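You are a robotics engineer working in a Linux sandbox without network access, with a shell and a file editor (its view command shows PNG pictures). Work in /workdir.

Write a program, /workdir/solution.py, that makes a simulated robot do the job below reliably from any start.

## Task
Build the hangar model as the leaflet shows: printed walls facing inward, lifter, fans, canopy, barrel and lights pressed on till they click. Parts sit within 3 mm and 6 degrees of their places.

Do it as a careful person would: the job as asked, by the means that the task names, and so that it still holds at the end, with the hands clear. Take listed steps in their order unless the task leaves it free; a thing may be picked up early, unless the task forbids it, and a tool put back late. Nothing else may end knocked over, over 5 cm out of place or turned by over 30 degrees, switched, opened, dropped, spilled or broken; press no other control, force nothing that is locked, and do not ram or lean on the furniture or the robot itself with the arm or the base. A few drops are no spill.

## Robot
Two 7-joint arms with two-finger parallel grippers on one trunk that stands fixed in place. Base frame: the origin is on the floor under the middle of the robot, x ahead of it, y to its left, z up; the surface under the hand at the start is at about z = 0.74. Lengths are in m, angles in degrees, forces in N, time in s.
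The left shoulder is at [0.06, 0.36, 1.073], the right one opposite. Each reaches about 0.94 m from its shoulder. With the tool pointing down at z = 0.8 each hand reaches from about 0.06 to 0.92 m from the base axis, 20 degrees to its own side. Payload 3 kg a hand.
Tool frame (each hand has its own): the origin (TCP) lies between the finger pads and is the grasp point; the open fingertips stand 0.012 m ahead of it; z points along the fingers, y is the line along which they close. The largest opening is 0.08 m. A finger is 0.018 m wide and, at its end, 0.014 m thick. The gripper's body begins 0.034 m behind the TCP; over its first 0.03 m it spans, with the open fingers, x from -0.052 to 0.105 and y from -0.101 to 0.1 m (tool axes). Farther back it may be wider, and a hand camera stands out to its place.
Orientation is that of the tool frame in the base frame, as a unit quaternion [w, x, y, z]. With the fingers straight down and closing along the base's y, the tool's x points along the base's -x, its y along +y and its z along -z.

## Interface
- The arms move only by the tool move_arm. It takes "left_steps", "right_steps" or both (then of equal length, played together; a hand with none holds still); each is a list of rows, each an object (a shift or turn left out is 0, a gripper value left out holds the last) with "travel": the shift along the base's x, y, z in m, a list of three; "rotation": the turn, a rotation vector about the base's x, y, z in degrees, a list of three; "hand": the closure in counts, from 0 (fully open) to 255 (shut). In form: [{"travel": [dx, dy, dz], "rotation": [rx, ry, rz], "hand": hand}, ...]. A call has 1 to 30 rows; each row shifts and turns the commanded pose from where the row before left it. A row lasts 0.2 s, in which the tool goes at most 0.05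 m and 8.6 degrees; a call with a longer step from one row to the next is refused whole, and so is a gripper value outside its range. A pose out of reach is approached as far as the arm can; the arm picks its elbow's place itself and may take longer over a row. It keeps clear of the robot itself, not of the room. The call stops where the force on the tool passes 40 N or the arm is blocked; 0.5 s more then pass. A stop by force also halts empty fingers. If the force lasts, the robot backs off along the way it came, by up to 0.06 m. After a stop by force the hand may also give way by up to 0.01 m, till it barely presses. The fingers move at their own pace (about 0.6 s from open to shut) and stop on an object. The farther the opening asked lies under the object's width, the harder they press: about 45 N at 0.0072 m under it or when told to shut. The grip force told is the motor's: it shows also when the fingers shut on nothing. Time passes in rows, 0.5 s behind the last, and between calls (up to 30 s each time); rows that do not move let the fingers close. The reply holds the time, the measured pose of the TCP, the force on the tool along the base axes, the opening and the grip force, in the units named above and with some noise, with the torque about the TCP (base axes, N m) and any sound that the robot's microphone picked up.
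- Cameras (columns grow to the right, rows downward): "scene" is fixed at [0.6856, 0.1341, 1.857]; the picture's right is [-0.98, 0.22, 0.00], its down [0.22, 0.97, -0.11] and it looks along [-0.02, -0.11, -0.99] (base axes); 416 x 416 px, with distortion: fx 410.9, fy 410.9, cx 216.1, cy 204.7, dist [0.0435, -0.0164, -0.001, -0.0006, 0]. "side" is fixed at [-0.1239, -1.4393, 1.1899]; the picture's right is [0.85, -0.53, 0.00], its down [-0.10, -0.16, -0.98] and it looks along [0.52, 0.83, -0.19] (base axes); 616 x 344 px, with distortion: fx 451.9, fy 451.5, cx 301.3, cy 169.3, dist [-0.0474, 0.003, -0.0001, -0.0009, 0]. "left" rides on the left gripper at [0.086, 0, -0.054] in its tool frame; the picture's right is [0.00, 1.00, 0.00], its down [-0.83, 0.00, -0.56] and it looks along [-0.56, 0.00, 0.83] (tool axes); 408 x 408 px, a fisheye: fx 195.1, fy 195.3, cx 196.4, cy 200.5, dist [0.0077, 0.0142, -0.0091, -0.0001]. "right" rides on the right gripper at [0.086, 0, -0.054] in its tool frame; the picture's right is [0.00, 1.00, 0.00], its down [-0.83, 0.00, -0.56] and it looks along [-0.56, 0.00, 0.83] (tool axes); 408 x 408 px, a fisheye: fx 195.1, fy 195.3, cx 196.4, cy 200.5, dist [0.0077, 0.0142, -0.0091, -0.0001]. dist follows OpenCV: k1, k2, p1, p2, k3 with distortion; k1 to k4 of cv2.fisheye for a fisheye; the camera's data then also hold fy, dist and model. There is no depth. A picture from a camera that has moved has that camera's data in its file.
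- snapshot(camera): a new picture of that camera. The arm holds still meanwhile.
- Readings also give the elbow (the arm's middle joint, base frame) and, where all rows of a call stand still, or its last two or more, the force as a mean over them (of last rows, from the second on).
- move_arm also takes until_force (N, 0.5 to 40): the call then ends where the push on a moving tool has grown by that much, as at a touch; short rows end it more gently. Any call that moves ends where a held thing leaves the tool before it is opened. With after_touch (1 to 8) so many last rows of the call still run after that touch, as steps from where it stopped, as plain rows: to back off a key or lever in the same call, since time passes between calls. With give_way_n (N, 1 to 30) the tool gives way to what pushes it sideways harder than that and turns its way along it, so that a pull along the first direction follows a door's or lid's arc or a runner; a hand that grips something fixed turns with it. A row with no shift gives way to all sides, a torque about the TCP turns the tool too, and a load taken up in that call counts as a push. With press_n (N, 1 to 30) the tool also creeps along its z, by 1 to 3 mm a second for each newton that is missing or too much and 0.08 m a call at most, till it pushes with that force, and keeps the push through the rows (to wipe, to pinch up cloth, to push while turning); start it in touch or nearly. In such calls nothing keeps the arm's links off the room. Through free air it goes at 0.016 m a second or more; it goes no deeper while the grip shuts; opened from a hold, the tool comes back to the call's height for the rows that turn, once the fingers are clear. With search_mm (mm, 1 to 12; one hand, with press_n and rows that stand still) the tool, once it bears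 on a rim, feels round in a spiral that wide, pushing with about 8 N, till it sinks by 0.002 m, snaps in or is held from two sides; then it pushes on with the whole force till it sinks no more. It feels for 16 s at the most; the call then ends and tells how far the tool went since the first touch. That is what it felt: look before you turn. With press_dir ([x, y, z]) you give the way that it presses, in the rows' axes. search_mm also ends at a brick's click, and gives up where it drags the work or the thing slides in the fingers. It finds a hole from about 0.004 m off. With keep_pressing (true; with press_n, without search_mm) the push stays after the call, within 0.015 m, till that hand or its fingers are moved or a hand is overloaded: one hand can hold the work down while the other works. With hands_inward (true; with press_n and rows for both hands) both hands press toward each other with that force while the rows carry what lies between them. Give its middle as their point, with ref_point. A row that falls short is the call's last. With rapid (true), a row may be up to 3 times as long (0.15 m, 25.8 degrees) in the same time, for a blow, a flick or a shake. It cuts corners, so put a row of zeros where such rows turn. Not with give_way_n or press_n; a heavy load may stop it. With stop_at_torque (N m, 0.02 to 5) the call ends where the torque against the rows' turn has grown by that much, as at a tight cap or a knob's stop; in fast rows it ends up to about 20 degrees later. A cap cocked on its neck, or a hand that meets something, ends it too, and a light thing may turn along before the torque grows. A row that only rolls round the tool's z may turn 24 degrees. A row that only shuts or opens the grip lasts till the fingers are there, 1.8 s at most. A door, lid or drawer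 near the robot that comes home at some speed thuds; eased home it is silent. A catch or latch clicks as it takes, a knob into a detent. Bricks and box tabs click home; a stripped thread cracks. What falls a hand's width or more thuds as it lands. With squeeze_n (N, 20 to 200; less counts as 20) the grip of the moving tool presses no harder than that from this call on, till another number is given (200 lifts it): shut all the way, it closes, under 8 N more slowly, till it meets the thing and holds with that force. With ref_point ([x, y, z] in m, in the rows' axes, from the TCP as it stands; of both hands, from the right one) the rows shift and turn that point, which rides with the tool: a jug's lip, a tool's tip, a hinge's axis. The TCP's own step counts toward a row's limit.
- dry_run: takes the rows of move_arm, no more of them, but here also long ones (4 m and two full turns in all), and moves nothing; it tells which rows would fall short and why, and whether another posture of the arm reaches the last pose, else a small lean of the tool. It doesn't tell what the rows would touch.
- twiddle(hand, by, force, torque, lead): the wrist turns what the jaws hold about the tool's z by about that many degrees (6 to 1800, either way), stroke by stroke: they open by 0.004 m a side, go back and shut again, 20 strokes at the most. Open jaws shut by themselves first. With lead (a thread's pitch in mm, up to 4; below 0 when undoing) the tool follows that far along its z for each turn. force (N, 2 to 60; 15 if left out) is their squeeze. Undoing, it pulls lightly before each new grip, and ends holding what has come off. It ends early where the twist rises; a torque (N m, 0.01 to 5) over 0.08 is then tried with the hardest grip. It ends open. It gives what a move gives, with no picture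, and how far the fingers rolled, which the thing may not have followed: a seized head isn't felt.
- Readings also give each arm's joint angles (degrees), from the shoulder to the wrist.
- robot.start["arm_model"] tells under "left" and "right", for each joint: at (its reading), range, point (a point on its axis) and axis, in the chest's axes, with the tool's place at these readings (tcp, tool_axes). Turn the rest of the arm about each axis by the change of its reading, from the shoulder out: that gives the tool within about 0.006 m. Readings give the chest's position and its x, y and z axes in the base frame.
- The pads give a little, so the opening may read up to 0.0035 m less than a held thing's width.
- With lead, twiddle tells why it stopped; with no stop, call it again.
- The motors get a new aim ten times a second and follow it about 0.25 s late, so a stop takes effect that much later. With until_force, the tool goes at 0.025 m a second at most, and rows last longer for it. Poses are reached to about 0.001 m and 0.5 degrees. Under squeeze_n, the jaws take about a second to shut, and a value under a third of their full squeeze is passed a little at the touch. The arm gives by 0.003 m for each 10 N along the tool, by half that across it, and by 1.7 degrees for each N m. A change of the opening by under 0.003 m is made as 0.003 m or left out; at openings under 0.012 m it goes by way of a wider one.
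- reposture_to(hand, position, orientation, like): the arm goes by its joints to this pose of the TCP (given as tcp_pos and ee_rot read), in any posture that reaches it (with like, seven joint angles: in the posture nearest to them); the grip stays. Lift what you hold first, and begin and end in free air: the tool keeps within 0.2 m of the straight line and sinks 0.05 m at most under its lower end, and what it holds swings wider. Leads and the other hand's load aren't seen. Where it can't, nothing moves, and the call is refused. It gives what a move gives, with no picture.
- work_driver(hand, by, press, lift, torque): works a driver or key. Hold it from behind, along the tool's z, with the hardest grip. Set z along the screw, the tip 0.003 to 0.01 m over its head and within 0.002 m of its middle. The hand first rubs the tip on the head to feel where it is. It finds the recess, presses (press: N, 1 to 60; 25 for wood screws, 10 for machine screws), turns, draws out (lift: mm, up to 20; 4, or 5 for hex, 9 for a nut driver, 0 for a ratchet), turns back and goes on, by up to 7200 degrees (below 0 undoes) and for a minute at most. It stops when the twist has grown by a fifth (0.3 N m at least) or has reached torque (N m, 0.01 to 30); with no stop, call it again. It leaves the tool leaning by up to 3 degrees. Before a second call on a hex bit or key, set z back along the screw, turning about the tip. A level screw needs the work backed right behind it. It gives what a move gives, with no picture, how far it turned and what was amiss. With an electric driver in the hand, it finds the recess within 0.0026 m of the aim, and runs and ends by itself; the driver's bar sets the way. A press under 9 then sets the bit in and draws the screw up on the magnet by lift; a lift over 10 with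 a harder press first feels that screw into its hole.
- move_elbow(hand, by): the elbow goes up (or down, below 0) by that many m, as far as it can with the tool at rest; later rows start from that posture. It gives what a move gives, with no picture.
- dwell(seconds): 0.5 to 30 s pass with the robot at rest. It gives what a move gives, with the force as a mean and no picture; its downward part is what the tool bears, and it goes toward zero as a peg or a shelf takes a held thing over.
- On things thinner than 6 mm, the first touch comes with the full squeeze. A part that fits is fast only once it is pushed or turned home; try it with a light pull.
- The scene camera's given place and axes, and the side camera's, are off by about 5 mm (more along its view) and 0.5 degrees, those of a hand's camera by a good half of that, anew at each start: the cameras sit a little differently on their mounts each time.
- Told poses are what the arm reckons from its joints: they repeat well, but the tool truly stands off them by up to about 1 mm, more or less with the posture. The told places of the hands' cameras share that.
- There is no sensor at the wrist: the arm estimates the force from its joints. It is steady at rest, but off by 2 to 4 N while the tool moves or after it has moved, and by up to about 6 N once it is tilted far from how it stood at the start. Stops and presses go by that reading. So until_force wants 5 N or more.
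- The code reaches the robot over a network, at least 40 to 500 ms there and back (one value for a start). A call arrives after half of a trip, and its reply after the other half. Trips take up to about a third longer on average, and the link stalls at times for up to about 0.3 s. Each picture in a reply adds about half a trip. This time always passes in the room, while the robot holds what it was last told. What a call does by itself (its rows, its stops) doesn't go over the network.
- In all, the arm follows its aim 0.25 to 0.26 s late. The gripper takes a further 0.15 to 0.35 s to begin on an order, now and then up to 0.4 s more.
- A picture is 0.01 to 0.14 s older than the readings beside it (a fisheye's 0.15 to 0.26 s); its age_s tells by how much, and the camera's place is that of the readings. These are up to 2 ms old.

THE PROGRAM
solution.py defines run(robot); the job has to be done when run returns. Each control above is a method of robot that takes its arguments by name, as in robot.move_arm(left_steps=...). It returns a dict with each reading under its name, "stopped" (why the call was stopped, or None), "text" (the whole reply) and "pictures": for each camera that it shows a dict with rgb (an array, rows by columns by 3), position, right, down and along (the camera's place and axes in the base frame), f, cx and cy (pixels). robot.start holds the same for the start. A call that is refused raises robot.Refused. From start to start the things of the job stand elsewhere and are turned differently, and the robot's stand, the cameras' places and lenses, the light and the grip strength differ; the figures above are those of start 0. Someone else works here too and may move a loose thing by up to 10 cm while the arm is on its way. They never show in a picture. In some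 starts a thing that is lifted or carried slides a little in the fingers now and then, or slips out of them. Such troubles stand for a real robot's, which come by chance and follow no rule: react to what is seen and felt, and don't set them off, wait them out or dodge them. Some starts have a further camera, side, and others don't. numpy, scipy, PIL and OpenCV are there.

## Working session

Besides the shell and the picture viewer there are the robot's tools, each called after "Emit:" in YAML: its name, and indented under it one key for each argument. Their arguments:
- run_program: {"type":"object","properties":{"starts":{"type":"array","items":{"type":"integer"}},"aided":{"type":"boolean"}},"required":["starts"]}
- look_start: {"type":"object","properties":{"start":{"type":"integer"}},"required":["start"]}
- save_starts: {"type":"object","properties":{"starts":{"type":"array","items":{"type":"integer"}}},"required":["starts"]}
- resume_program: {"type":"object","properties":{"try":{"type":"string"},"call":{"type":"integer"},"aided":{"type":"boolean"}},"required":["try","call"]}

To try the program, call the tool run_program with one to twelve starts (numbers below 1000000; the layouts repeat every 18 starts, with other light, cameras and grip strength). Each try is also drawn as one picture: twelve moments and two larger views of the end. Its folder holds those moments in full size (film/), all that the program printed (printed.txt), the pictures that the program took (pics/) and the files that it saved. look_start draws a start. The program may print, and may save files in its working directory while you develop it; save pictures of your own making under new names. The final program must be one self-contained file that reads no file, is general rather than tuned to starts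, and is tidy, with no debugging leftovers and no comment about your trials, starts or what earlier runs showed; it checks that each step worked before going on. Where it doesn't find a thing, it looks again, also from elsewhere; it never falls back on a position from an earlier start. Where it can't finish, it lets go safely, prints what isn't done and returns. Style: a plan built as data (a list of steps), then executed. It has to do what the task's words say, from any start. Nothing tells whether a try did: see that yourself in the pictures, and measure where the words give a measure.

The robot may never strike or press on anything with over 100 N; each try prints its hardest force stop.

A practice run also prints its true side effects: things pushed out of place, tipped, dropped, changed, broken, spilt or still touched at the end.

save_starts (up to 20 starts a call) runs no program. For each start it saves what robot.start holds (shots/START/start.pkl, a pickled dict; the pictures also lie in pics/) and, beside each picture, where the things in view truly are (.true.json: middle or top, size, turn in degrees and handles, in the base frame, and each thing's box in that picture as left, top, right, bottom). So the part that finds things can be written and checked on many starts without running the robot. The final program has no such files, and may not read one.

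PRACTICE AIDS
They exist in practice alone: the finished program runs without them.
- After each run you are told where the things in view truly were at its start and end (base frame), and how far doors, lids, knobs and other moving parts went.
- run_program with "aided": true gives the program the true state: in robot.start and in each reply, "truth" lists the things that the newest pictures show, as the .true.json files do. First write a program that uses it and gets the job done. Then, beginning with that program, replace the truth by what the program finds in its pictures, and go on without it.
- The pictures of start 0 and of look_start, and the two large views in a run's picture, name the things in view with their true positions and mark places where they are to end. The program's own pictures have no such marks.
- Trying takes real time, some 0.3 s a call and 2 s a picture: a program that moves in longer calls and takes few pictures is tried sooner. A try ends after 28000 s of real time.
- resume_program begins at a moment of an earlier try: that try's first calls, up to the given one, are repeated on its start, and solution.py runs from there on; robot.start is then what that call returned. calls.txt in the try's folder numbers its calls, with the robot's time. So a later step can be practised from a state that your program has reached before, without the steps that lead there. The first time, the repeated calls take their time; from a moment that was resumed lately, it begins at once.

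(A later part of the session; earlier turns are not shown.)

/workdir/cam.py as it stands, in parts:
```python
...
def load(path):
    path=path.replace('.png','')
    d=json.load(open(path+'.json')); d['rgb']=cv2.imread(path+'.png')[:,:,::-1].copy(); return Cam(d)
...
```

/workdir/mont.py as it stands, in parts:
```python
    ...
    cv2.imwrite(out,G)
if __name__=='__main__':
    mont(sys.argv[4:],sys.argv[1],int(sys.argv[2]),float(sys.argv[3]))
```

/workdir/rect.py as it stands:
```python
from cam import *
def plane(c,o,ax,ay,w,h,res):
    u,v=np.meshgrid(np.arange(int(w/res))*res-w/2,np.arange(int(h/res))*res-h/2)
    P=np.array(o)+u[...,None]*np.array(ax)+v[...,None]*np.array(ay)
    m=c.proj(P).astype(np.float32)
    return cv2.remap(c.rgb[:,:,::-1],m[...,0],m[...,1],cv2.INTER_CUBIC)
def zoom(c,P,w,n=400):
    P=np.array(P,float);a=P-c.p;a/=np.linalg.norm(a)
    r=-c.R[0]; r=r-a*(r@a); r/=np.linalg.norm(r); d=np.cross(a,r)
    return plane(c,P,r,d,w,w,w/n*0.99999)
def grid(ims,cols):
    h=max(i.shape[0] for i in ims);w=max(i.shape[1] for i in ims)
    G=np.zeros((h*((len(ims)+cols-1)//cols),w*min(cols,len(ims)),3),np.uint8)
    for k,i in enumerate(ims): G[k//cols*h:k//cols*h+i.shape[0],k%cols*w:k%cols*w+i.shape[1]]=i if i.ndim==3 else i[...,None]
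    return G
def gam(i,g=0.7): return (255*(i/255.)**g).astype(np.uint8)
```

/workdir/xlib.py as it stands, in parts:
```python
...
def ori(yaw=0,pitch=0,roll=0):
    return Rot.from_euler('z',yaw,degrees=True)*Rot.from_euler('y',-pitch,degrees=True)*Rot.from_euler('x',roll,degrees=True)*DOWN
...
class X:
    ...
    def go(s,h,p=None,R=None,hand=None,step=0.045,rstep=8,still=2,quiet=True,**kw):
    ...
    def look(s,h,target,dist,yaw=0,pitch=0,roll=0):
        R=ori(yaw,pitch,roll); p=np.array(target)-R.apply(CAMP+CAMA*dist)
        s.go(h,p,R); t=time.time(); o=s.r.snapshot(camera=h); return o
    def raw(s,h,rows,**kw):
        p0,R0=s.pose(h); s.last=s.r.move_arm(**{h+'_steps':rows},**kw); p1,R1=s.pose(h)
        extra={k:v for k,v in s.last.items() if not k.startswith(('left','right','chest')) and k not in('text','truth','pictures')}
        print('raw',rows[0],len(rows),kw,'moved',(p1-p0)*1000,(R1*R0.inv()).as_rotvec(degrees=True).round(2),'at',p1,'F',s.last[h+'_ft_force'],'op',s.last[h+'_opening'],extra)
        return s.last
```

View /workdir/v/a.png

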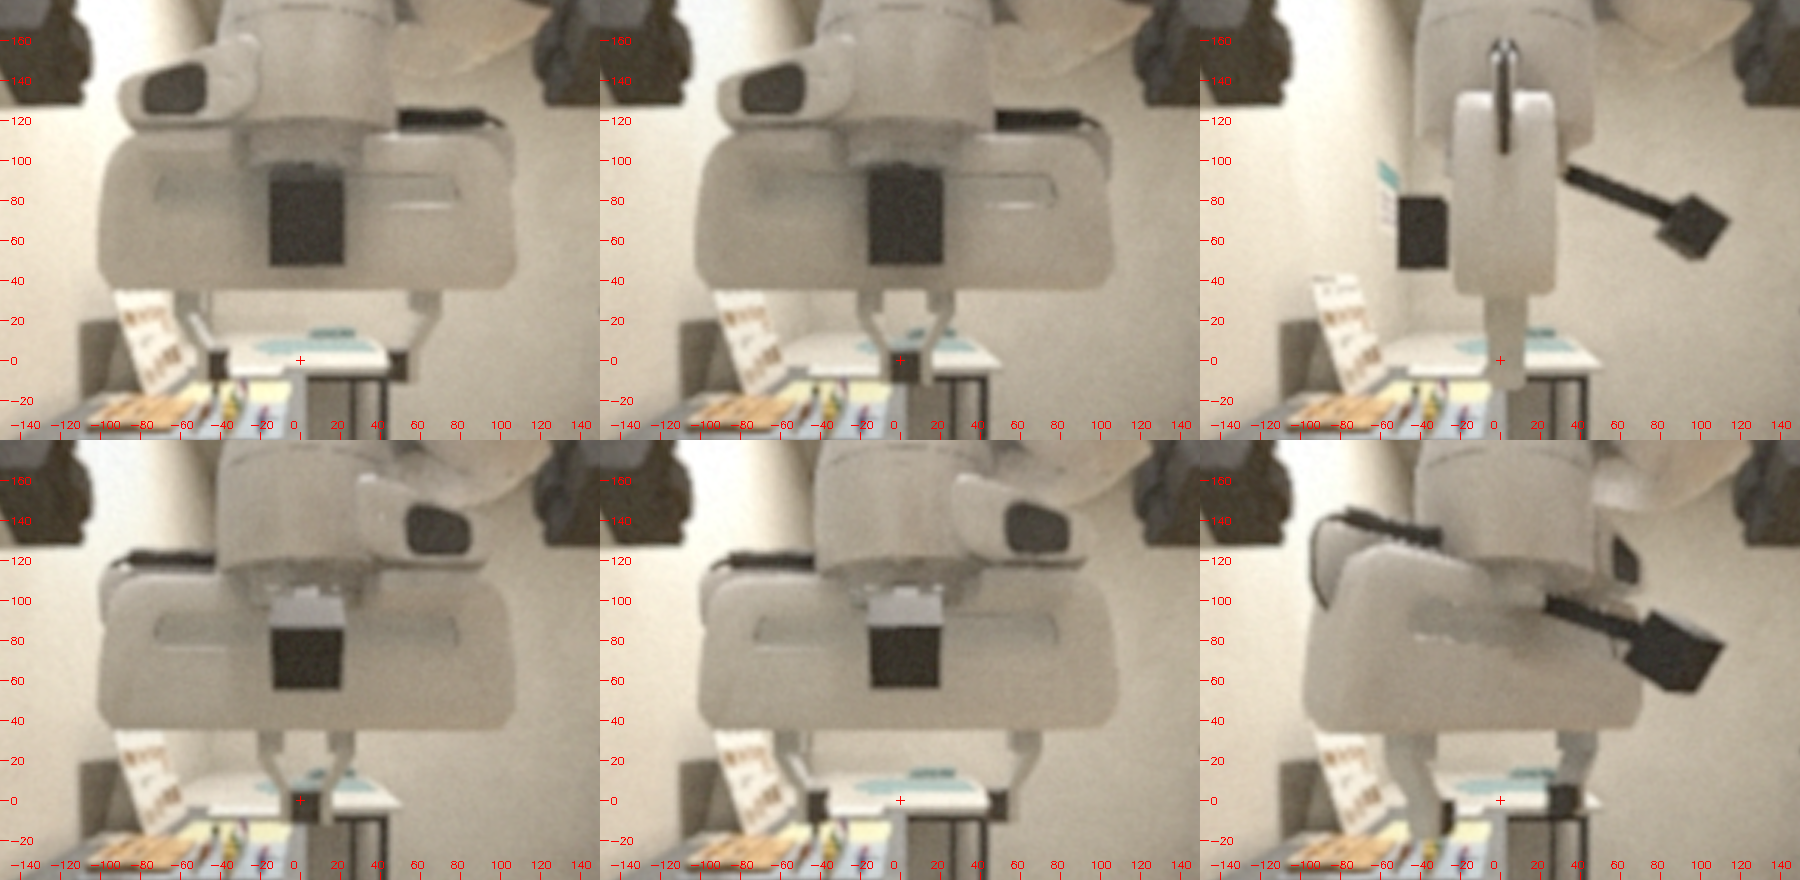

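```bash
cd /workdir
mkdir -p src; cat > src/p1_geom.py <<'E'
"""Builds the hangar model of the leaflet with two arms and their hand cameras."""
import itertools
from dataclasses import dataclass, field

import cv2
import numpy as np
from scipy.optimize import least_squares
from scipy.spatial.transform import Rotation

MM = 0.001
X, Y, Z = np.eye(3)
HANDS = ("left", "right")
SIDE = {"left": 1, "right": -1}


# ---------------------------------------------------------------- poses (4 x 4)

def pose(position=(0, 0, 0), axes=np.eye(3)):
    T = np.eye(4)
    T[:3, :3], T[:3, 3] = axes, position
    return T


def turn(axis, degrees):
    return pose(axes=cv2.Rodrigues(np.radians(degrees) * np.asarray(axis, float))[0])


def inverse(T):
    return pose(-T[:3, :3].T @ T[:3, 3], T[:3, :3].T)


def apply(T, points):
    return np.asarray(points) @ T[:3, :3].T + T[:3, 3]


def shifted(T, by):
    return pose(T[:3, 3] + by, T[:3, :3])


def nudged(T, twist):
    """T moved by a small shift and turn in its own axes."""
    return T @ pose(twist[:3], cv2.Rodrigues(np.asarray(twist[3:], float))[0])


def rotation_vector(axes):
    return Rotation.from_matrix(axes).as_rotvec()


def twist_between(A, B):
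    D = inverse(A) @ B
    return np.r_[D[:3, 3], rotation_vector(D[:3, :3])]


def gap(A, B):
    """Distance (m) and angle (degrees) between two poses."""
    twist = twist_between(A, B)
    return np.linalg.norm(twist[:3]), np.degrees(np.linalg.norm(twist[3:]))


def unit(v):
    return v / (np.linalg.norm(v, axis=-1, keepdims=True) + 1e-12)


def heading(v):
    return np.degrees(np.arctan2(v[1], v[0]))


def wrapped(degrees):
    return (degrees + 180) % 360 - 180


# ---------------------------------------------------------------- shapes

class Solid:
    """A convex body between two matching loops of corners, given in mm."""

    def __init__(self, lower, upper, paint=None, top_paint=None):
        n = len(lower)
        self.corners = np.vstack([lower, upper]) * MM
        self.faces = [list(range(n)), list(range(n, 2 * n))]
        self.faces += [[i, (i + 1) % n, (i + 1) % n + n, i + n] for i in range(n)]
        self.paints = [paint, top_paint or paint] + [paint] * n
        self.centre = self.corners.mean(0)
        self.radius = np.linalg.norm(self.corners - self.centre, axis=1).max()
        normals = []
        for face in self.faces:
            loop = self.corners[face]
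            normal = unit(np.cross(loop - loop[0], np.roll(loop, -1, 0) - loop[0]).sum(0) / MM ** 2)
            normals.append(normal * np.sign(normal @ (loop.mean(0) - self.centre)))
        self.normals = np.array(normals)
        self.offsets = (self.corners @ self.normals.T).max(0)
        self.edges = [edge for i in range(n) for edge in (
            (i, (i + 1) % n, 0, i + 2), (i + n, (i + 1) % n + n, 1, i + 2), (i, i + n, i + 2, (i - 1) % n + 2))]

    def distance(self, points):
        """How far the points lie outside (below 0: inside); a little short near the edges."""
        return (points @ self.normals.T - self.offsets).max(-1)

    def hides(self, eye, points, grown=0.0):
        """Which of the points the body covers, seen from the eye."""
        height = self.normals @ eye - self.offsets - grown
        rate = (points - eye) @ self.normals.T
        rate[np.abs(rate) < 1e-12] = 1e-12
        cut = -height / rate
        return np.where(rate < 0, cut, 0).max(1) < np.where(rate > 0, cut, 1).min(1)


def prism(outline, low, high, *paints):
    return Solid([(x, y, low) for x, y in outline], [(x, y, high) for x, y in outline], *paints)


def slab(profile, half_width, *paints):
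    return Solid([(x, -half_width, z) for x, z in profile], [(x, half_width, z) for x, z in profile], *paints)


def rectangle(xs, ys):
    return [(xs[0], ys[0]), (xs[1], ys[0]), (xs[1], ys[1]), (xs[0], ys[1])]


def box(xs, ys, zs, *paints):
    return prism(rectangle(xs, ys), *zs, *paints)


def circle(radius, z, at=(0, 0), n=24):
    a = (np.arange(n) + 0.5) * 2 * np.pi / n
    radius *= np.pi / n / np.sin(np.pi / n)
    return np.c_[at[0] + radius * np.cos(a), at[1] + radius * np.sin(a), np.full(n, z)]


def cylinder(radius, zs, *paints, at=(0, 0), top_radius=None, n=24):
    return Solid(circle(radius, zs[0], at, n), circle(top_radius or radius, zs[1], at, n), *paints)


def along(a, b, spacing):
    n = max(1, round(np.linalg.norm(b - a) / spacing))
    return a + np.outer((np.arange(n) + 0.5) / n, b - a)


@dataclass
class Mark:
    """A line on a face (mm): a thin stroke, or the border of a patch that lies to the line's left."""
    path: object
    tint: tuple
    normal: tuple = (0, 0, 1)
    stroke: bool = False
    closed: bool = True


class Shape:
    """Convex solids with marks, sampled along their edges and over their skin."""

    def __init__(self, solids, marks=(), spacing=1.0, grain=2.5):
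        self.solids = solids
        self.corners = np.vstack([solid.corners for solid in solids])
        self.centre = (self.corners.min(0) + self.corners.max(0)) / 2
        self.radius = np.linalg.norm(self.corners - self.centre, axis=1).max()
        self.sample_edges(marks, spacing * MM)
        self.sample_skin(grain * MM)

    def distance(self, points, but=None):
        return np.min([s.distance(points) for s in self.solids if s is not but] + [np.ones(points.shape[:-1])], 0)

    def hides(self, eye, points, grown=0.0):
        return np.any([solid.hides(eye, points, grown) for solid in self.solids], 0)

    def sample_edges(self, marks, spacing):
        rows = []
        for solid in self.solids:
            for i, j, f, g in solid.edges:
                a, b, n, m = solid.corners[i], solid.corners[j], solid.normals[f], solid.normals[g]
                points = along(a, b, spacing)
                step = (b - a) / len(points)
                for own, other in ((n, m), (m, n)):
                    beyond = points + 0.2 * MM * unit(other - own * (own @ other)) - 0.05 * MM * own
                    points = points[self.distance(beyond, solid) > 0]
                rows += [np.r_[p, step, n, m, 0, 0, 0, n @ m < 0.6, 0] for p in points]
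        for mark in marks:
            path = np.array(mark.path, float) * MM
            for a, b in list(zip(path, np.roll(path, -1, 0)))[:None if mark.closed else -1]:
                points = along(a, b, spacing)
                rows += [np.r_[p, (b - a) / len(points), mark.normal, mark.normal, unit(np.array(mark.tint)),
                               1, mark.stroke] for p in points]
        rows = np.array(rows)
        self.edge, self.step, self.face_a, self.face_b, self.tint = (rows[:, k:k + 3] for k in range(0, 15, 3))
        self.sharp, self.stroke = rows[:, 15] > 0, rows[:, 16] > 0

    def sample_skin(self, grain):
        rows, paints = [], []
        for solid in self.solids:
            for face, normal, paint in zip(solid.faces, solid.normals, solid.paints):
                loop = solid.corners[face]
                u = unit(loop[1] - loop[0])
                axes = np.array([u, np.cross(normal, u)])
                flat = (loop - loop[0]) @ axes.T
                lines = [along(flat[:, [k]].min(0), flat[:, [k]].max(0), grain)[:, 0] for k in (0, 1)]
                points = loop[0] + np.array(list(itertools.product(*lines))) @ axes
                points = points[solid.distance(points) < 1e-6]
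                area = cv2.contourArea(np.float32(flat / MM)) * MM ** 2 / max(1, len(points))
                points = points[self.distance(points + 0.1 * MM * normal, solid) > 0]
                rows += [np.r_[p, normal * area] for p in points]
                paints += [paint] * len(points)
        self.skin, self.patch = np.array(rows)[:, :3], np.array(rows)[:, 3:]
        self.paint = np.array(paints)
E
cat > src/p3_vision.py <<'E'


# ---------------------------------------------------------------- pictures

def told_camera_pose(picture):
    u, _, v = np.linalg.svd(np.array([picture["right"], picture["down"], picture["along"]], float).T)
    return pose(picture["position"], u @ v)


class View:
    """A picture with its camera. Covers are (shape, pose) of what may stand in front of things."""

    def __init__(self, picture, correction=np.eye(4)):
        self.told = told_camera_pose(picture)
        self.pose = self.told @ correction
        self.focal = np.array([picture["f"], picture.get("fy", picture["f"])], float)
        self.middle = np.array([picture["cx"], picture["cy"]], float)
        self.lens = np.r_[np.asarray(picture.get("dist", []), float), np.zeros(5)]
        self.fisheye = picture.get("model") == "fisheye"
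        self.rgb = cv2.GaussianBlur(np.asarray(picture["rgb"], np.float32), (0, 0), 0.7)
        self.covers = []
        self.tool = None

    def pixels(self, points):
        """Pixels of points given in the camera's axes."""
        x, y, z = np.moveaxis(points, -1, 0)
        k = self.lens
        if self.fisheye:
            r = np.hypot(x, y) + 1e-12
            angle = np.minimum(np.arctan2(r, z), 1.5)
            a = angle ** 2
            scale = angle * (1 + a * (k[0] + a * (k[1] + a * (k[2] + a * k[3])))) / r
            u, v = x * scale, y * scale
        else:
            x, y = np.clip(x / np.maximum(z, 1e-6), -1.2, 1.2), np.clip(y / np.maximum(z, 1e-6), -1.2, 1.2)
            a = x * x + y * y
            scale = 1 + a * (k[0] + a * (k[1] + a * k[4]))
            u = x * scale + 2 * k[2] * x * y + k[3] * (a + 2 * x * x)
            v = y * scale + 2 * k[3] * x * y + k[2] * (a + 2 * y * y)
        return np.stack([u, v], -1) * self.focal + self.middle

    def project(self, points):
        return self.pixels(apply(inverse(self.pose), points))

    def framed(self, pixels, border=4):
        size = np.array(self.rgb.shape[1::-1])
        inside = ((pixels > border) & (pixels < size - 1 - border)).all(-1)
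        if self.fisheye:
            inside &= np.linalg.norm((pixels - self.middle) / self.focal, axis=-1) < FISHEYE_RIM
        return inside

    def uncovered(self, points):
        free = np.ones(len(points), bool)
        for shape, T in self.covers:
            back = inverse(T)
            free &= ~shape.hides(apply(back, self.pose[:3, 3]), apply(back, points), COVER_MARGIN)
        return free


FISHEYE_RIM = 1.08
COVER_MARGIN = 1.0 * MM


def sample(image, pixels, how=cv2.INTER_LINEAR):
    pixels = np.float32(pixels)
    return cv2.remap(image, pixels[..., 0], pixels[..., 1], how, borderMode=cv2.BORDER_REPLICATE)


@dataclass
class Matches:
    """Edge points of a shape, each with the edge found for it in a picture."""
    pixels: np.ndarray
    normals: np.ndarray
    slopes: np.ndarray
    offsets: np.ndarray
    weights: np.ndarray
    lengths: np.ndarray
    index: np.ndarray


def match_edges(view, shape, T, reach):
    """Searches across each visible edge of the shape, up to reach pixels to both sides."""
    to_camera = inverse(view.pose) @ T
    eye = inverse(to_camera)[:3, 3]
    sight = unit(eye - shape.edge)
    a, b = (sight * shape.face_a).sum(1), (sight * shape.face_b).sum(1)
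    index = np.flatnonzero((a * b < 0) | (shape.sharp & (np.minimum(a, b) > 0.15)))
    index = index[view.framed(view.pixels(apply(to_camera, shape.edge[index])))]
    index = index[~shape.hides(eye, shape.edge[index], -0.05 * MM)]
    index = index[view.uncovered(apply(T, shape.edge[index]))]
    if len(index) < 4:
        return None
    points = shape.edge[index]
    pixels = view.pixels(apply(to_camera, points))
    rates = (view.pixels(apply(to_camera, points[:, None] + 1e-5 * np.eye(3))) - pixels[:, None]) / 1e-5
    run = np.einsum("nk,nkj->nj", shape.step[index], rates)
    tangents = unit(run)
    normals = np.c_[tangents[:, 1], -tangents[:, 0]]
    slope = np.einsum("nkj,nj->nk", rates, normals)

    count = int(np.ceil(2 * reach)) + 1
    steps = np.arange(-count - 4, count + 5) / 2
    line = pixels[:, None] + steps[:, None] * normals[:, None]
    colours = sum(sample(view.rgb, line + k * tangents[:, None], cv2.INTER_CUBIC) for k in (-1, 0, 1)) / 3
    rise = colours[:, 6:-2] - colours[:, 2:-6]
    ridge = 2 * colours[:, 4:-4] - colours[:, 8:] - colours[:, :-8]
    tint = shape.tint[index]
    strength = np.einsum("nsc,nc->ns", np.where(shape.stroke[index, None, None], ridge, rise), tint)
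    hue = rise - unit(colours[:, 4:-4]) * (rise * unit(colours[:, 4:-4])).sum(2, keepdims=True)
    plain = np.sqrt((rise ** 2).sum(2) + HUE_WEIGHT * (hue ** 2).sum(2))
    strength = np.where(tint.any(1)[:, None], strength, plain)

    before, here, after = strength[:, :-2], strength[:, 1:-1], strength[:, 2:]
    places = steps[5:-5] + 0.25 * (after - before) / np.maximum(2 * here - before - after, 1e-6)
    merit = np.where((here >= before) & (here > after) & (here > 3), here ** 2 / (here ** 2 + 12 ** 2), 0)
    best = (merit * np.exp(-0.5 * (steps[5:-5] / reach) ** 2)).argmax(1)
    rows = np.arange(len(index))
    found = merit[rows, best]
    return Matches(pixels, normals, np.c_[slope, np.cross(points, slope)], np.where(found > 0, places[rows, best], 0),
                   found, np.minimum(np.linalg.norm(run, axis=1), 4.0), index)


HUE_WEIGHT = 4.0


def fit_edges(views, shape, T, prior=None, reaches=(4, 3, 2, 1.5, 1.5)):
    """Refines a pose on the edges in the views. Gives it with the share of the edges that agree.

    A prior maps a pose to residuals, in standard deviations."""
    share = 0.0
    for reach in reaches:
        found = [m for m in (match_edges(view, shape, T, reach) for view in views) if m]
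        if not found:
            return T, 0.0
        slopes, offsets, weights, lengths = (np.concatenate([getattr(m, name) for m in found])
                                             for name in ("slopes", "offsets", "weights", "lengths"))
        stiffness, pull = np.diag([1 / 0.01 ** 2] * 3 + [1 / 0.2 ** 2] * 3), np.zeros(6)
        if prior:
            now = prior(T)
            rates = np.array([prior(nudged(T, 1e-5 * e)) - now for e in np.eye(6)]).T / 1e-5
            stiffness, pull = stiffness + rates.T @ rates, -rates.T @ now
        twist = np.zeros(6)
        for width in (reach, reach / 2, reach / 3, reach / 3):
            w = weights * lengths / (1 + ((offsets - slopes @ twist) / width) ** 2) ** 2
            twist = np.linalg.solve(stiffness + slopes.T @ (slopes * w[:, None]), pull + slopes.T @ (w * offsets))
        T = nudged(T, twist)
        share = (lengths * weights * np.exp(-0.5 * ((offsets - slopes @ twist) / 0.7) ** 2)).sum() / lengths.sum()
    return T, share
E
cat > dev.py <<'E'
import glob,json,sys,os
for _f in sorted(glob.glob('/workdir/src/p*.py')): exec(compile(open(_f).read(),_f,'exec'))
np.set_printoptions(precision=4,suppress=True,linewidth=170)
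from rect import grid,gam
def pic(path):
    path=path.replace('.png','')
    d=json.load(open(path+'.json')); d['rgb']=cv2.imread(path+'.png')[:,:,::-1].copy(); return d
def overlay(view,shape,T,size=440,reach=1.5,pad=10,g=0.7,label=None):
    px=view.project(apply(T,shape.corners)); lo=np.maximum(px.min(0)-pad,0); hi=np.minimum(px.max(0)+pad,view.rgb.shape[1::-1])
    c=(lo+hi)/2; s=size/max((hi-lo).max(),10)
    M=np.array([[s,0,size/2-s*c[0]],[0,s,size/2-s*c[1]]])
    if view.fisheye: M=np.array([[-s,0,size/2+s*c[0]],[0,-s,size/2+s*c[1]]])
    im=gam(np.clip(cv2.warpAffine(view.rgb,M,(size,size),flags=cv2.INTER_CUBIC),0,255)[:,:,::-1],g).copy()
    m=match_edges(view,shape,T,reach)
    if m:
        for p,o,w in zip(m.pixels,m.offsets,m.weights):
            q=M@np.r_[p,1]; cv2.circle(im,(int(q[0]*16),int(q[1]*16)),16,(255,255,0) if w>.2 and abs(o)<.7 else (255,0,255),-1,cv2.LINE_AA,4)
    if label: cv2.putText(im,label,(3,14),0,0.45,(0,255,255),1)
    return im
def ortho(view,T,xs,ys,z,res):
    u,v=np.meshgrid(np.arange(xs[0],xs[1],res),np.arange(ys[1],ys[0],-res))
    return np.clip(sample(view.rgb,view.project(apply(T,np.stack([u,v,np.full(u.shape,z)],-1)*MM)),cv2.INTER_CUBIC),0,255)
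E
cat > t1.py <<'E'
from dev import *
def mk(q):
    rx,ry,rr,gx,gy,ex,ey,t0,t1,th=q
    marks=[Mark(circle(rr,0,(rx,ry),96),(1,.6,-1),stroke=True),Mark([(t0,ry-th,0),(t1,ry,0),(t0,ry+th,0)],(1,1,1))]
    marks+=[Mark([(x+gx,-83,0),(x+gx,83,0)],(-1,-1,-1),stroke=True,closed=False) for x in range(-100,101,20)]
    marks+=[Mark([(-118,y*21.25+gy,0),(118,y*21.25+gy,0)],(-1,-1,-1),stroke=True,closed=False) for y in range(-3,4)]
    return Shape([box((-120-ex,120+ex),(-85-ey,85+ey),(-12,0))],marks,2,20)
q=[20,-24,54,0,0,0,0,82,106,14]
S=mk(q)
import pickle
out={}
for h in HANDS:
    fs=sorted(glob.glob(f'runs/005_start1/pics/*{h}.png'))[1:8]
    out[h]=[]
    for f in fs:
        v=View(pic(f)); T0=pose((.663,-.09,.763))@turn(Z,-90)
        T,sh=fit_edges([v],S,T0,reaches=(8,6,4,3,2,1.5,1.5))
        m=match_edges(v,S,T,1.5); P=S.edge[m.index]/MM; ok=(m.weights>.1)&(abs(m.offsets)<1)
        st=S.stroke[m.index]; tint=S.tint[m.index]
        d=m.slopes[:,:2]*(m.offsets/(m.slopes[:,:2]**2).sum(1))[:,None]/MM
        ring=ok&st&(tint[:,0]>0); gr=ok&st&(tint[:,0]<0); vert=abs(S.step[m.index][:,0])<1e-6
        rad=unit(P[ring,:2]-q[:2]); sol=np.linalg.lstsq(np.c_[rad,np.ones(len(rad))],(d[ring]*rad).sum(1),rcond=None)[0]
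        top=ok&~tint.any(1)&(abs(P[:,2])<.01)
        f2=lambda a:np.round(np.median(a),2) if len(a) else None
        print(f[-13:],round(sh,2),T[:3,3],np.degrees(twist_between(T0,T)[3:]).round(2),'ring',sol.round(2),'grid',f2(d[gr&vert,0]),f2(d[gr&~vert,1]),'edge',f2(d[top&(P[:,0]<-119.9),0]),f2(d[top&(P[:,0]>119.9),0]),f2(d[top&(P[:,1]<-84.9),1]),f2(d[top&(P[:,1]>84.9),1]),'rms',m.offsets[ring].std().round(2),m.offsets[gr].std().round(2))
        out[h].append((f,T))
pickle.dump(out,open('v/b.pkl','wb'))
E
python3 t1.py
```

```text
/003_left.png 0.66 [ 0.6632 -0.0923  0.766 ] [ 0.06 -0.31  0.08] ring [ 0.   -0.05 -0.14] grid 0.01 -0.04 edge -0.04 0.03 0.21 -0.32 rms 0.09 0.34
/006_left.png 0.69 [ 0.6634 -0.0923  0.766 ] [ 0.15 -0.28  0.08] ring [-0.02 -0.03 -0.14] grid 0.02 -0.05 edge -0.02 0.02 0.18 -0.18 rms 0.1 0.34
/009_left.png 0.67 [ 0.6611 -0.0914  0.7661] [-0.13 -0.14 -0.04] ring [ 0.01 -0.05 -0.14] grid -0.01 -0.02 edge 0.07 0.07 0.19 -0.21 rms 0.08 0.35
/011_left.png 0.7 [ 0.6625 -0.0925  0.7669] [-0.19 -0.17 -0.07] ring [-0.02  0.03 -0.17] grid 0.04 0.03 edge 0.04 -0.11 0.5 -0.15 rms 0.13 0.31
/014_left.png 0.74 [ 0.6648 -0.0912  0.7661] [ 0.46 -0.07  0.08] ring [-0.05 -0.05 -0.09] grid 0.02 -0.01 edge 0.26 -0.13 0.06 0.03 rms 0.07 0.32
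/016_left.png 0.72 [ 0.6645 -0.0888  0.7656] [0.33 0.11 0.03] ring [-0.05 -0.02 -0.09] grid -0.03 0.04 edge 0.14 -0.02 0.14 -0.27 rms 0.09 0.32
/019_left.png 0.57 [ 0.6621 -0.0921  0.7665] [ 0.08 -0.17  0.2 ] ring [-0.06  0.2  -0.2 ] grid -0.04 0.17 edge 0.08 0.08 -0.01 -0.12 rms 0.15 0.41
023_right.png 0.69 [ 0.6609 -0.0919  0.7629] [ 0.04 -0.12 -0.07] ring [-0.06 -0.04 -0.1 ] grid -0.01 -0.03 edge 0.14 0.02 0.15 -0.11 rms 0.09 0.34
025_right.png 0.68 [ 0.6605 -0.091   0.763 ] [-0.03 -0.15 -0.06] ring [ 0.   -0.06 -0.11] grid 0.01 -0.07 edge 0.02 0.01 0.2 -0.09 rms 0.1 0.37
028_right.png 0.72 [ 0.6628 -0.0918  0.7625] [ 0.13 -0.29 -0.1 ] ring [-0.07 -0.02 -0.1 ] grid 0.01 0.04 edge 0.19 -0.31 0.11 -0.23 rms 0.09 0.32
030_right.png 0.69 [ 0.6619 -0.0906  0.7625] [-0.25 -0.26 -0.02] ring [-0.05 -0.06 -0.09] grid -0.0 0.05 edge 0.23 -0.2 0.09 -0.02 rms 0.08 0.33
033_right.png 0.69 [ 0.6605 -0.0894  0.7632] [ 0.08  0.02 -0.13] ring [ 0.   -0.1  -0.13] grid -0.05 -0.06 edge 0.09 -0.06 0.2 -0.07 rms 0.1 0.35
035_right.png 0.68 [ 0.6628 -0.0882  0.7634] [ 0.27 -0.03 -0.11] ring [-0.02 -0.05 -0.07] grid 0.0 0.02 edge 0.22 -0.2 0.07 -0.14 rms 0.06 0.34
038_right.png 0.56 [ 0.6602 -0.0923  0.7641] [-0.06 -0.2  -0.11] ring [-0.01  0.18 -0.19] grid 0.01 0.15 edge 0.14 -0.1 -0.03 -0.09 rms 0.13 0.42
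```

```bash
cd /workdir; cat > t2.py <<'E'
from dev import *
import pickle
out=pickle.load(open('v/b.pkl','rb'))
exec(open('t1.py').read().split('import pickle')[0].split('\n',1)[1])
cal={}
import collections; lines=collections.defaultdict(list)
for h in HANDS:
    L=[(View(pic(f)),T) for f,T in out[h][:6]]
    T0=pose((.663,-.09,.763))@turn(Z,-90)
    def res(x):
        C=nudged(np.eye(4),x[:6]);B=nudged(T0,x[6:12]); r=[]
        for v,T in L:
            rel=inverse(v.told)@T; rel[:3,3]*=1+x[12]
            r.append(twist_between(B,v.told@C@rel)/np.r_[[3e-4]*3,[1.5e-3]*3])
        return np.concatenate(r)
    x=least_squares(res,np.zeros(13)).x
    print(h,'cam',x[:3]/MM,np.degrees(x[3:6]),'base',nudged(T0,x[6:12])[:3,3],np.degrees(x[9:12]),'scale',x[12])
    print((res(x).reshape(-1,6)*np.r_[[.3]*3,[.086]*3]).round(2))
    cal[h]=nudged(np.eye(4),x[:6])
    for v,T in L:
        m=match_edges(v,S,T,1.5); P=S.edge[m.index]/MM; ok=(m.weights>.1)
        d=m.slopes[:,:2]*(m.offsets/(m.slopes[:,:2]**2).sum(1))[:,None]/MM
        for k in np.flatnonzero(ok):
            i=m.index[k]
            if S.stroke[i] and S.tint[i,0]<0:
                a=0 if abs(S.step[i,0])<1e-6 else 1
                lines[(a,round(P[k,a],2))].append(d[k,a])
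            elif not S.stroke[i] and S.tint[i,0]>0: lines[(2,round(heading(S.step[i])))].append(d[k]@unit(np.cross(S.step[i],Z))[:2])
print({k:round(float(np.median(v)),2) for k,v in sorted(lines.items())}.__repr__().replace('np.float64',''))
pickle.dump(cal,open('v/cal1.pkl','wb'))
E
python3 t2.py
```

```text
left cam [ 1.2098 -0.2157 -1.0024] [0.0306 0.182  0.2294] base [ 0.6629 -0.0903  0.7661] [ 0.1075  0.0076 -0.0261] scale 0.0026889784719102998
[[-0.25  0.28 -0.13  0.02 -0.04  0.02]
 [ 0.07 -0.14  0.05  0.02 -0.01  0.02]
 [-0.02 -0.01  0.14  0.04 -0.06 -0.05]
 [ 0.01 -0.14  0.44 -0.18  0.08  0.02]
 [ 0.22 -0.03 -0.11  0.12  0.08  0.02]
 [-0.04  0.04 -0.4  -0.02 -0.04 -0.03]]
right cam [ 0.6379  2.0903 -0.7653] [-0.1953  0.1471 -0.2404] base [ 0.6623 -0.0901  0.7651] [ 0.1578 -0.1565  0.1938] scale -0.0001660907078489697
[[ 0.3   0.17 -0.11  0.07  0.09  0.02]
 [-0.09  0.04 -0.02  0.01 -0.01  0.03]
 [ 0.06 -0.03 -0.29  0.06  0.04 -0.01]
 [-0.28 -0.09 -0.12 -0.16 -0.14  0.02]
 [-0.03 -0.04  0.19  0.04  0.02 -0.04]
 [ 0.03 -0.06  0.36 -0.02 -0.01 -0.02]]
{(0, (-100.0)): -0.22, (0, (-80.0)): -0.13, (0, (-60.0)): -0.08, (0, (-40.0)): -0.21, (0, (-20.0)): 0.02, (0, (0.0)): 0.01, (0, (20.0)): 0.25, (0, (40.0)): -0.13, (0, (60.0)): 0.34, (0, (80.0)): 0.26, (0, (100.0)): 0.1, (1, (-63.75)): -0.2, (1, (-42.5)): -0.12, (1, (-21.25)): -0.07, (1, (0.0)): 0.01, (1, (21.25)): 0.03, (1, (42.5)): 0.12, (1, (63.75)): 0.32, (2, -90): -0.76, (2, 30): -0.02, (2, 150): -0.06}
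```

```bash
cd /workdir; cat > t3.py <<'E'
from dev import *
import pickle
cal=pickle.load(open('v/cal1.pkl','rb'))
def V(n,run='004'):
    h='left' if 'left' in n else 'right'
    return View(pic(f'runs/{run}_start1/pics/{n}'),cal[h])
def ticks(im,xs,ys,res,step=10):
    im=gam(im[:,:,::-1].astype(np.uint8),.8).copy()
    for x in range(int(np.ceil(xs[0]/step))*step,int(xs[1]),step):
        u=int(round((x-xs[0])/res)); cv2.putText(im,str(x),(u-8,im.shape[0]-3),0,.33,(0,0,255))
        for y in range(int(np.ceil(ys[0]/step))*step,int(ys[1]),step):
            v=int(round((ys[1]-y)/res)); cv2.circle(im,(u,v),1,(0,0,255),-1); cv2.putText(im,str(y),(0,v+3),0,.33,(0,0,255))
    return im
def O(v,T,xs,ys,z,res,step=10): return ticks(ortho(v,T,xs,ys,z,res),xs,ys,res,step)
if __name__=='__main__':
    T=pose((.561,-.297,.75))@turn(Z,29)
    ims=[O(V('050_right'),T,(-45,45),(-60,60),z,.2) for z in (20,6)]+[O(V('052_right'),T,(-45,45),(-60,60),z,.2) for z in (20,6)]
    T=pose((.7355,-.365,.75))@turn(Z,-90)
    a=O(V('064_right'),T,(-115,115),(-65,65),10,.25)
    import rect
    v=V('025_right','005'); b=cv2.resize(gam(v.rgb[235:345,55:340][::-1,::-1,::-1],.6),None,fx=3.05,fy=3.05,interpolation=cv2.INTER_CUBIC)
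    cv2.imwrite('v/a.png',grid([grid(ims,4),np.hstack([a,np.pad(b,((0,a.shape[0]-b.shape[0]),(0,0),(0,0)))])],1))
E
python3 t3.py
```

```text
(no output)
```

View /workdir/v/a.png

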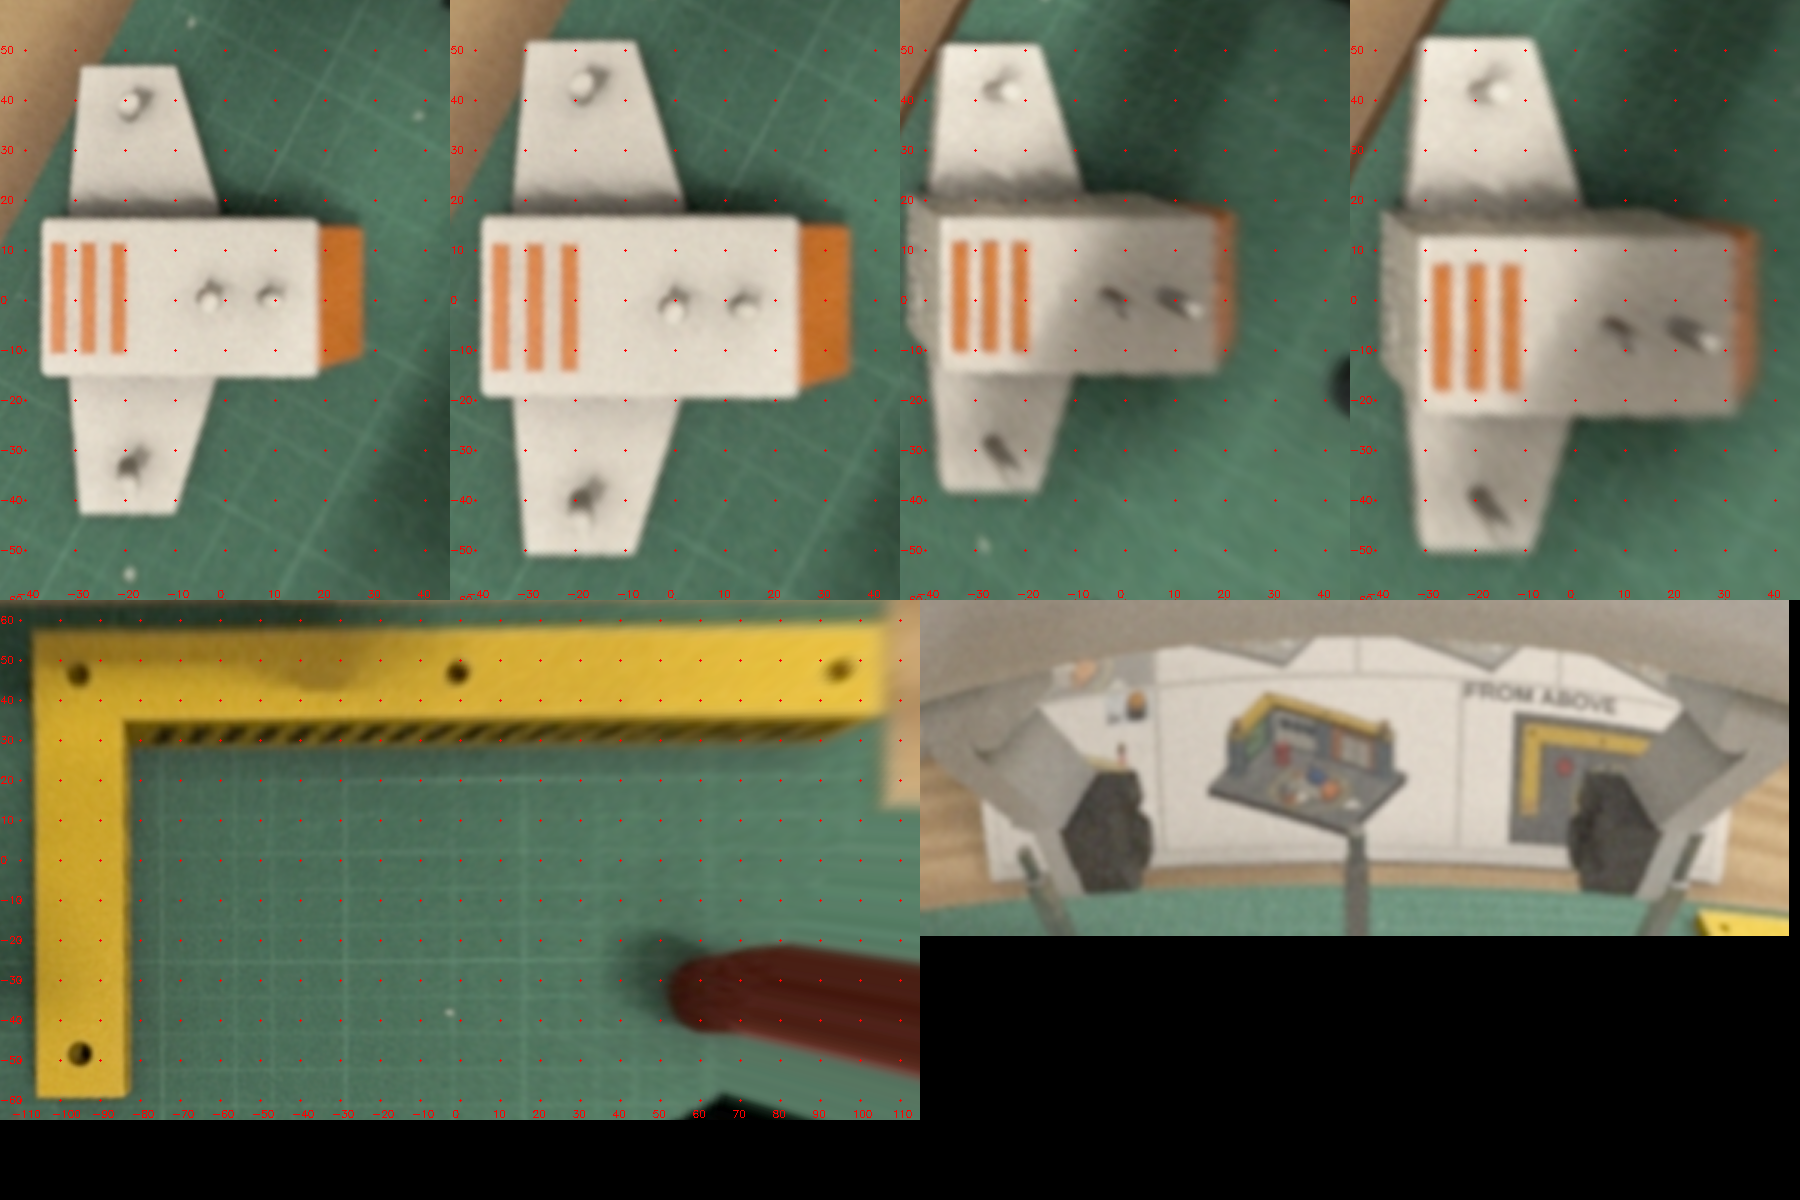

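```bash
cd /workdir; cat > t4.py <<'E'
from t3 import *
exec(open('t1.py').read().split('import pickle')[0].split('\n',1)[1])
out=pickle.load(open('v/b.pkl','rb'))
L=[(View(pic(f)),T) for h in HANDS for f,T in out[h][:6]]
v=V('069_right'); T,sh=fit_edges([v],S,pose((.667,-.092,.765))@turn(Z,-88),reaches=(8,6,4,3,2,1.5,1.5)); L.append((v,T))
for v,T in L: v.pose=inverse(T)@v.pose
vs=[v for v,T in L]
up=lambda T:np.r_[T[2,3]/1e-5,rotation_vector(T[:3,:3])/1e-4]
for at in ((-51,20),(2.5,-24),(33,-24)):
    R=[]
    for r in (1.5,1.75,2,2.25):
        for hgt in (4,5,6,7,8):
            T,sh=fit_edges(vs,Shape([cylinder(r,(0,hgt),n=12)],spacing=.5),pose((at[0]*MM,at[1]*MM,0)),up,(2,1.5,1.5,1)); R.append((round(sh,3),r,hgt,(T[:2,3]/MM).round(2)))
    print(sorted(R,key=lambda a:-a[0])[:2])
for at in ((-95,60),(0,60),(95,60),(-95,-35)):
    R=[]
    for w in (2.75,3,3.25):
      for r in (2,2.25,2.5):
        for h1,hgt in ((68,90),(70,90),(66,90),(70,88),(70,92)):
            T,sh=fit_edges(vs[:12],Shape([box((-w,w),(-w,w),(0,h1)),cylinder(r,(h1,hgt),n=12)],spacing=1,grain=10),pose((at[0]*MM,at[1]*MM,0)),up,(2,1.5,1)); R.append((round(sh,3),w,r,h1,hgt,(T[:2,3]/MM).round(2)))
    print(sorted(R,key=lambda a:-a[0])[:3])
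E
python3 t4.py | sed 's/np.float64//g; s/array//g'
cat xlib.py > solution.py; cat >> solution.py <<'E'
def run(robot):
    x=X(robot); h='right'
    snap=lambda c=h:robot.snapshot(camera=c)
    def tr(name):
        o=snap(); print('TRUTH',[(t['name'],t['centre'],t['yaw'],t['tilt'],t['foot_top_z']) for t in o['truth'] if name in t['name'] or 'base' in t['name']])
    x.go(h,[0.6,-0.3,0.92],ori())
    for yaw,pitch in ((-100,25),(-60,30),(0,30),(60,30),(110,30)):
        x.look(h,[0.625,-0.28,0.76],0.2,yaw,pitch-15)
    for p,yaw,pitch in (([0.652,-0.30,0.88],90,0),([0.652,-0.26,0.80],90,20),([0.652,-0.235,0.80],85,0),([0.60,-0.28,0.805],60,10),([0.561,-0.29,0.80],100,20)):
        x.go(h,p,ori(yaw,pitch)); snap()
    x.go(h,[0.6,-0.35,0.9],ori())
    x.look('left',[0.55,-0.1,0.96],0.16,-90,56)
    def pick(p,yaw):
        x.go(h,[p[0],p[1],0.9],ori(yaw),hand=80); x.go(h,np.add(p,[0,0,.035]),ori(yaw)); snap(); x.go(h,p,ori(yaw),step=.01); snap()
        x.raw(h,[dict(hand=255)]); x.go(h,[p[0],p[1],0.92],ori(yaw)); snap()
    def show():
        x.go(h,[0.55,-0.2,0.96],ori(90,0)); x.go(h,[0.55,-0.12,0.96],ori(90,20)); snap('left')
        x.go(h,[0.55,-0.09,0.96],ori(90,85)); snap('left'); x.go(h,[0.55,-0.2,0.96],ori(90,0))
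    pick([0.703,-0.44,0.775],0); show()
    x.go('left',[0.45,0.3,1.0],ori(-90,56))
    x.go(h,[0.683,-0.039,0.92],ori(0)); x.go(h,[0.683,-0.039,0.92],ori(0)); tr('barrel')
    x.go(h,[0.703,-0.44,0.92],ori(0)); x.go(h,[0.703,-0.44,0.776],ori(0),step=.02); x.raw(h,[dict(hand=80)]); x.go(h,[0.703,-0.44,0.9],ori(0))
    x.look('left',[0.55,-0.1,0.96],0.16,-90,56)
    for p,yaw in (([0.706,-0.502,0.754],0),([0.641,-0.288,0.764],90),([0.652,-0.235,0.764],82),([0.561,-0.297,0.770],29)):
        pick(p,yaw); show()
        x.go(h,[p[0],p[1],0.92],ori(yaw)); x.go(h,np.add(p,[0,0,.0005]),ori(yaw),step=.02); x.raw(h,[dict(hand=80)]); x.go(h,[p[0],p[1],0.92],ori(yaw))
E
```

```text
[((0.595), 1.75, 7, ([-49.79,  20.04])), ((0.592), 2, 7, ([-50.05,  20.01]))]
[((0.59), 1.5, 5, ([  2.47, -24.09])), ((0.582), 1.5, 4, ([  2.6 , -23.92]))]
[((0.663), 1.5, 6, ([ 32.21, -24.29])), ((0.656), 1.5, 5, ([ 32.41, -24.18]))]
[((0.59), 3.25, 2.25, 68, 90, ([-95.58,  60.36])), ((0.587), 3.25, 2.5, 68, 90, ([-95.57,  60.36])), ((0.585), 3.25, 2, 68, 90, ([-95.57,  60.36]))]
[((0.62), 3.25, 2.25, 68, 90, ([-0.13, 60.22])), ((0.618), 3.25, 2.5, 68, 90, ([-0.12, 60.21])), ((0.617), 3.25, 2.25, 70, 88, ([-0.13, 60.2 ]))]
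[((0.637), 3.25, 2, 68, 90, ([95.09, 60.15])), ((0.637), 3.25, 2.25, 68, 90, ([95.12, 60.22])), ((0.632), 3.25, 2.25, 70, 88, ([95.15, 60.26]))]
[((0.623), 3.25, 2.5, 70, 88, ([-95.4 , -35.16])), ((0.618), 3.25, 2.25, 70, 88, ([-95.43, -35.15])), ((0.614), 3.25, 2.25, 68, 90, ([-95.28, -35.16]))]
```

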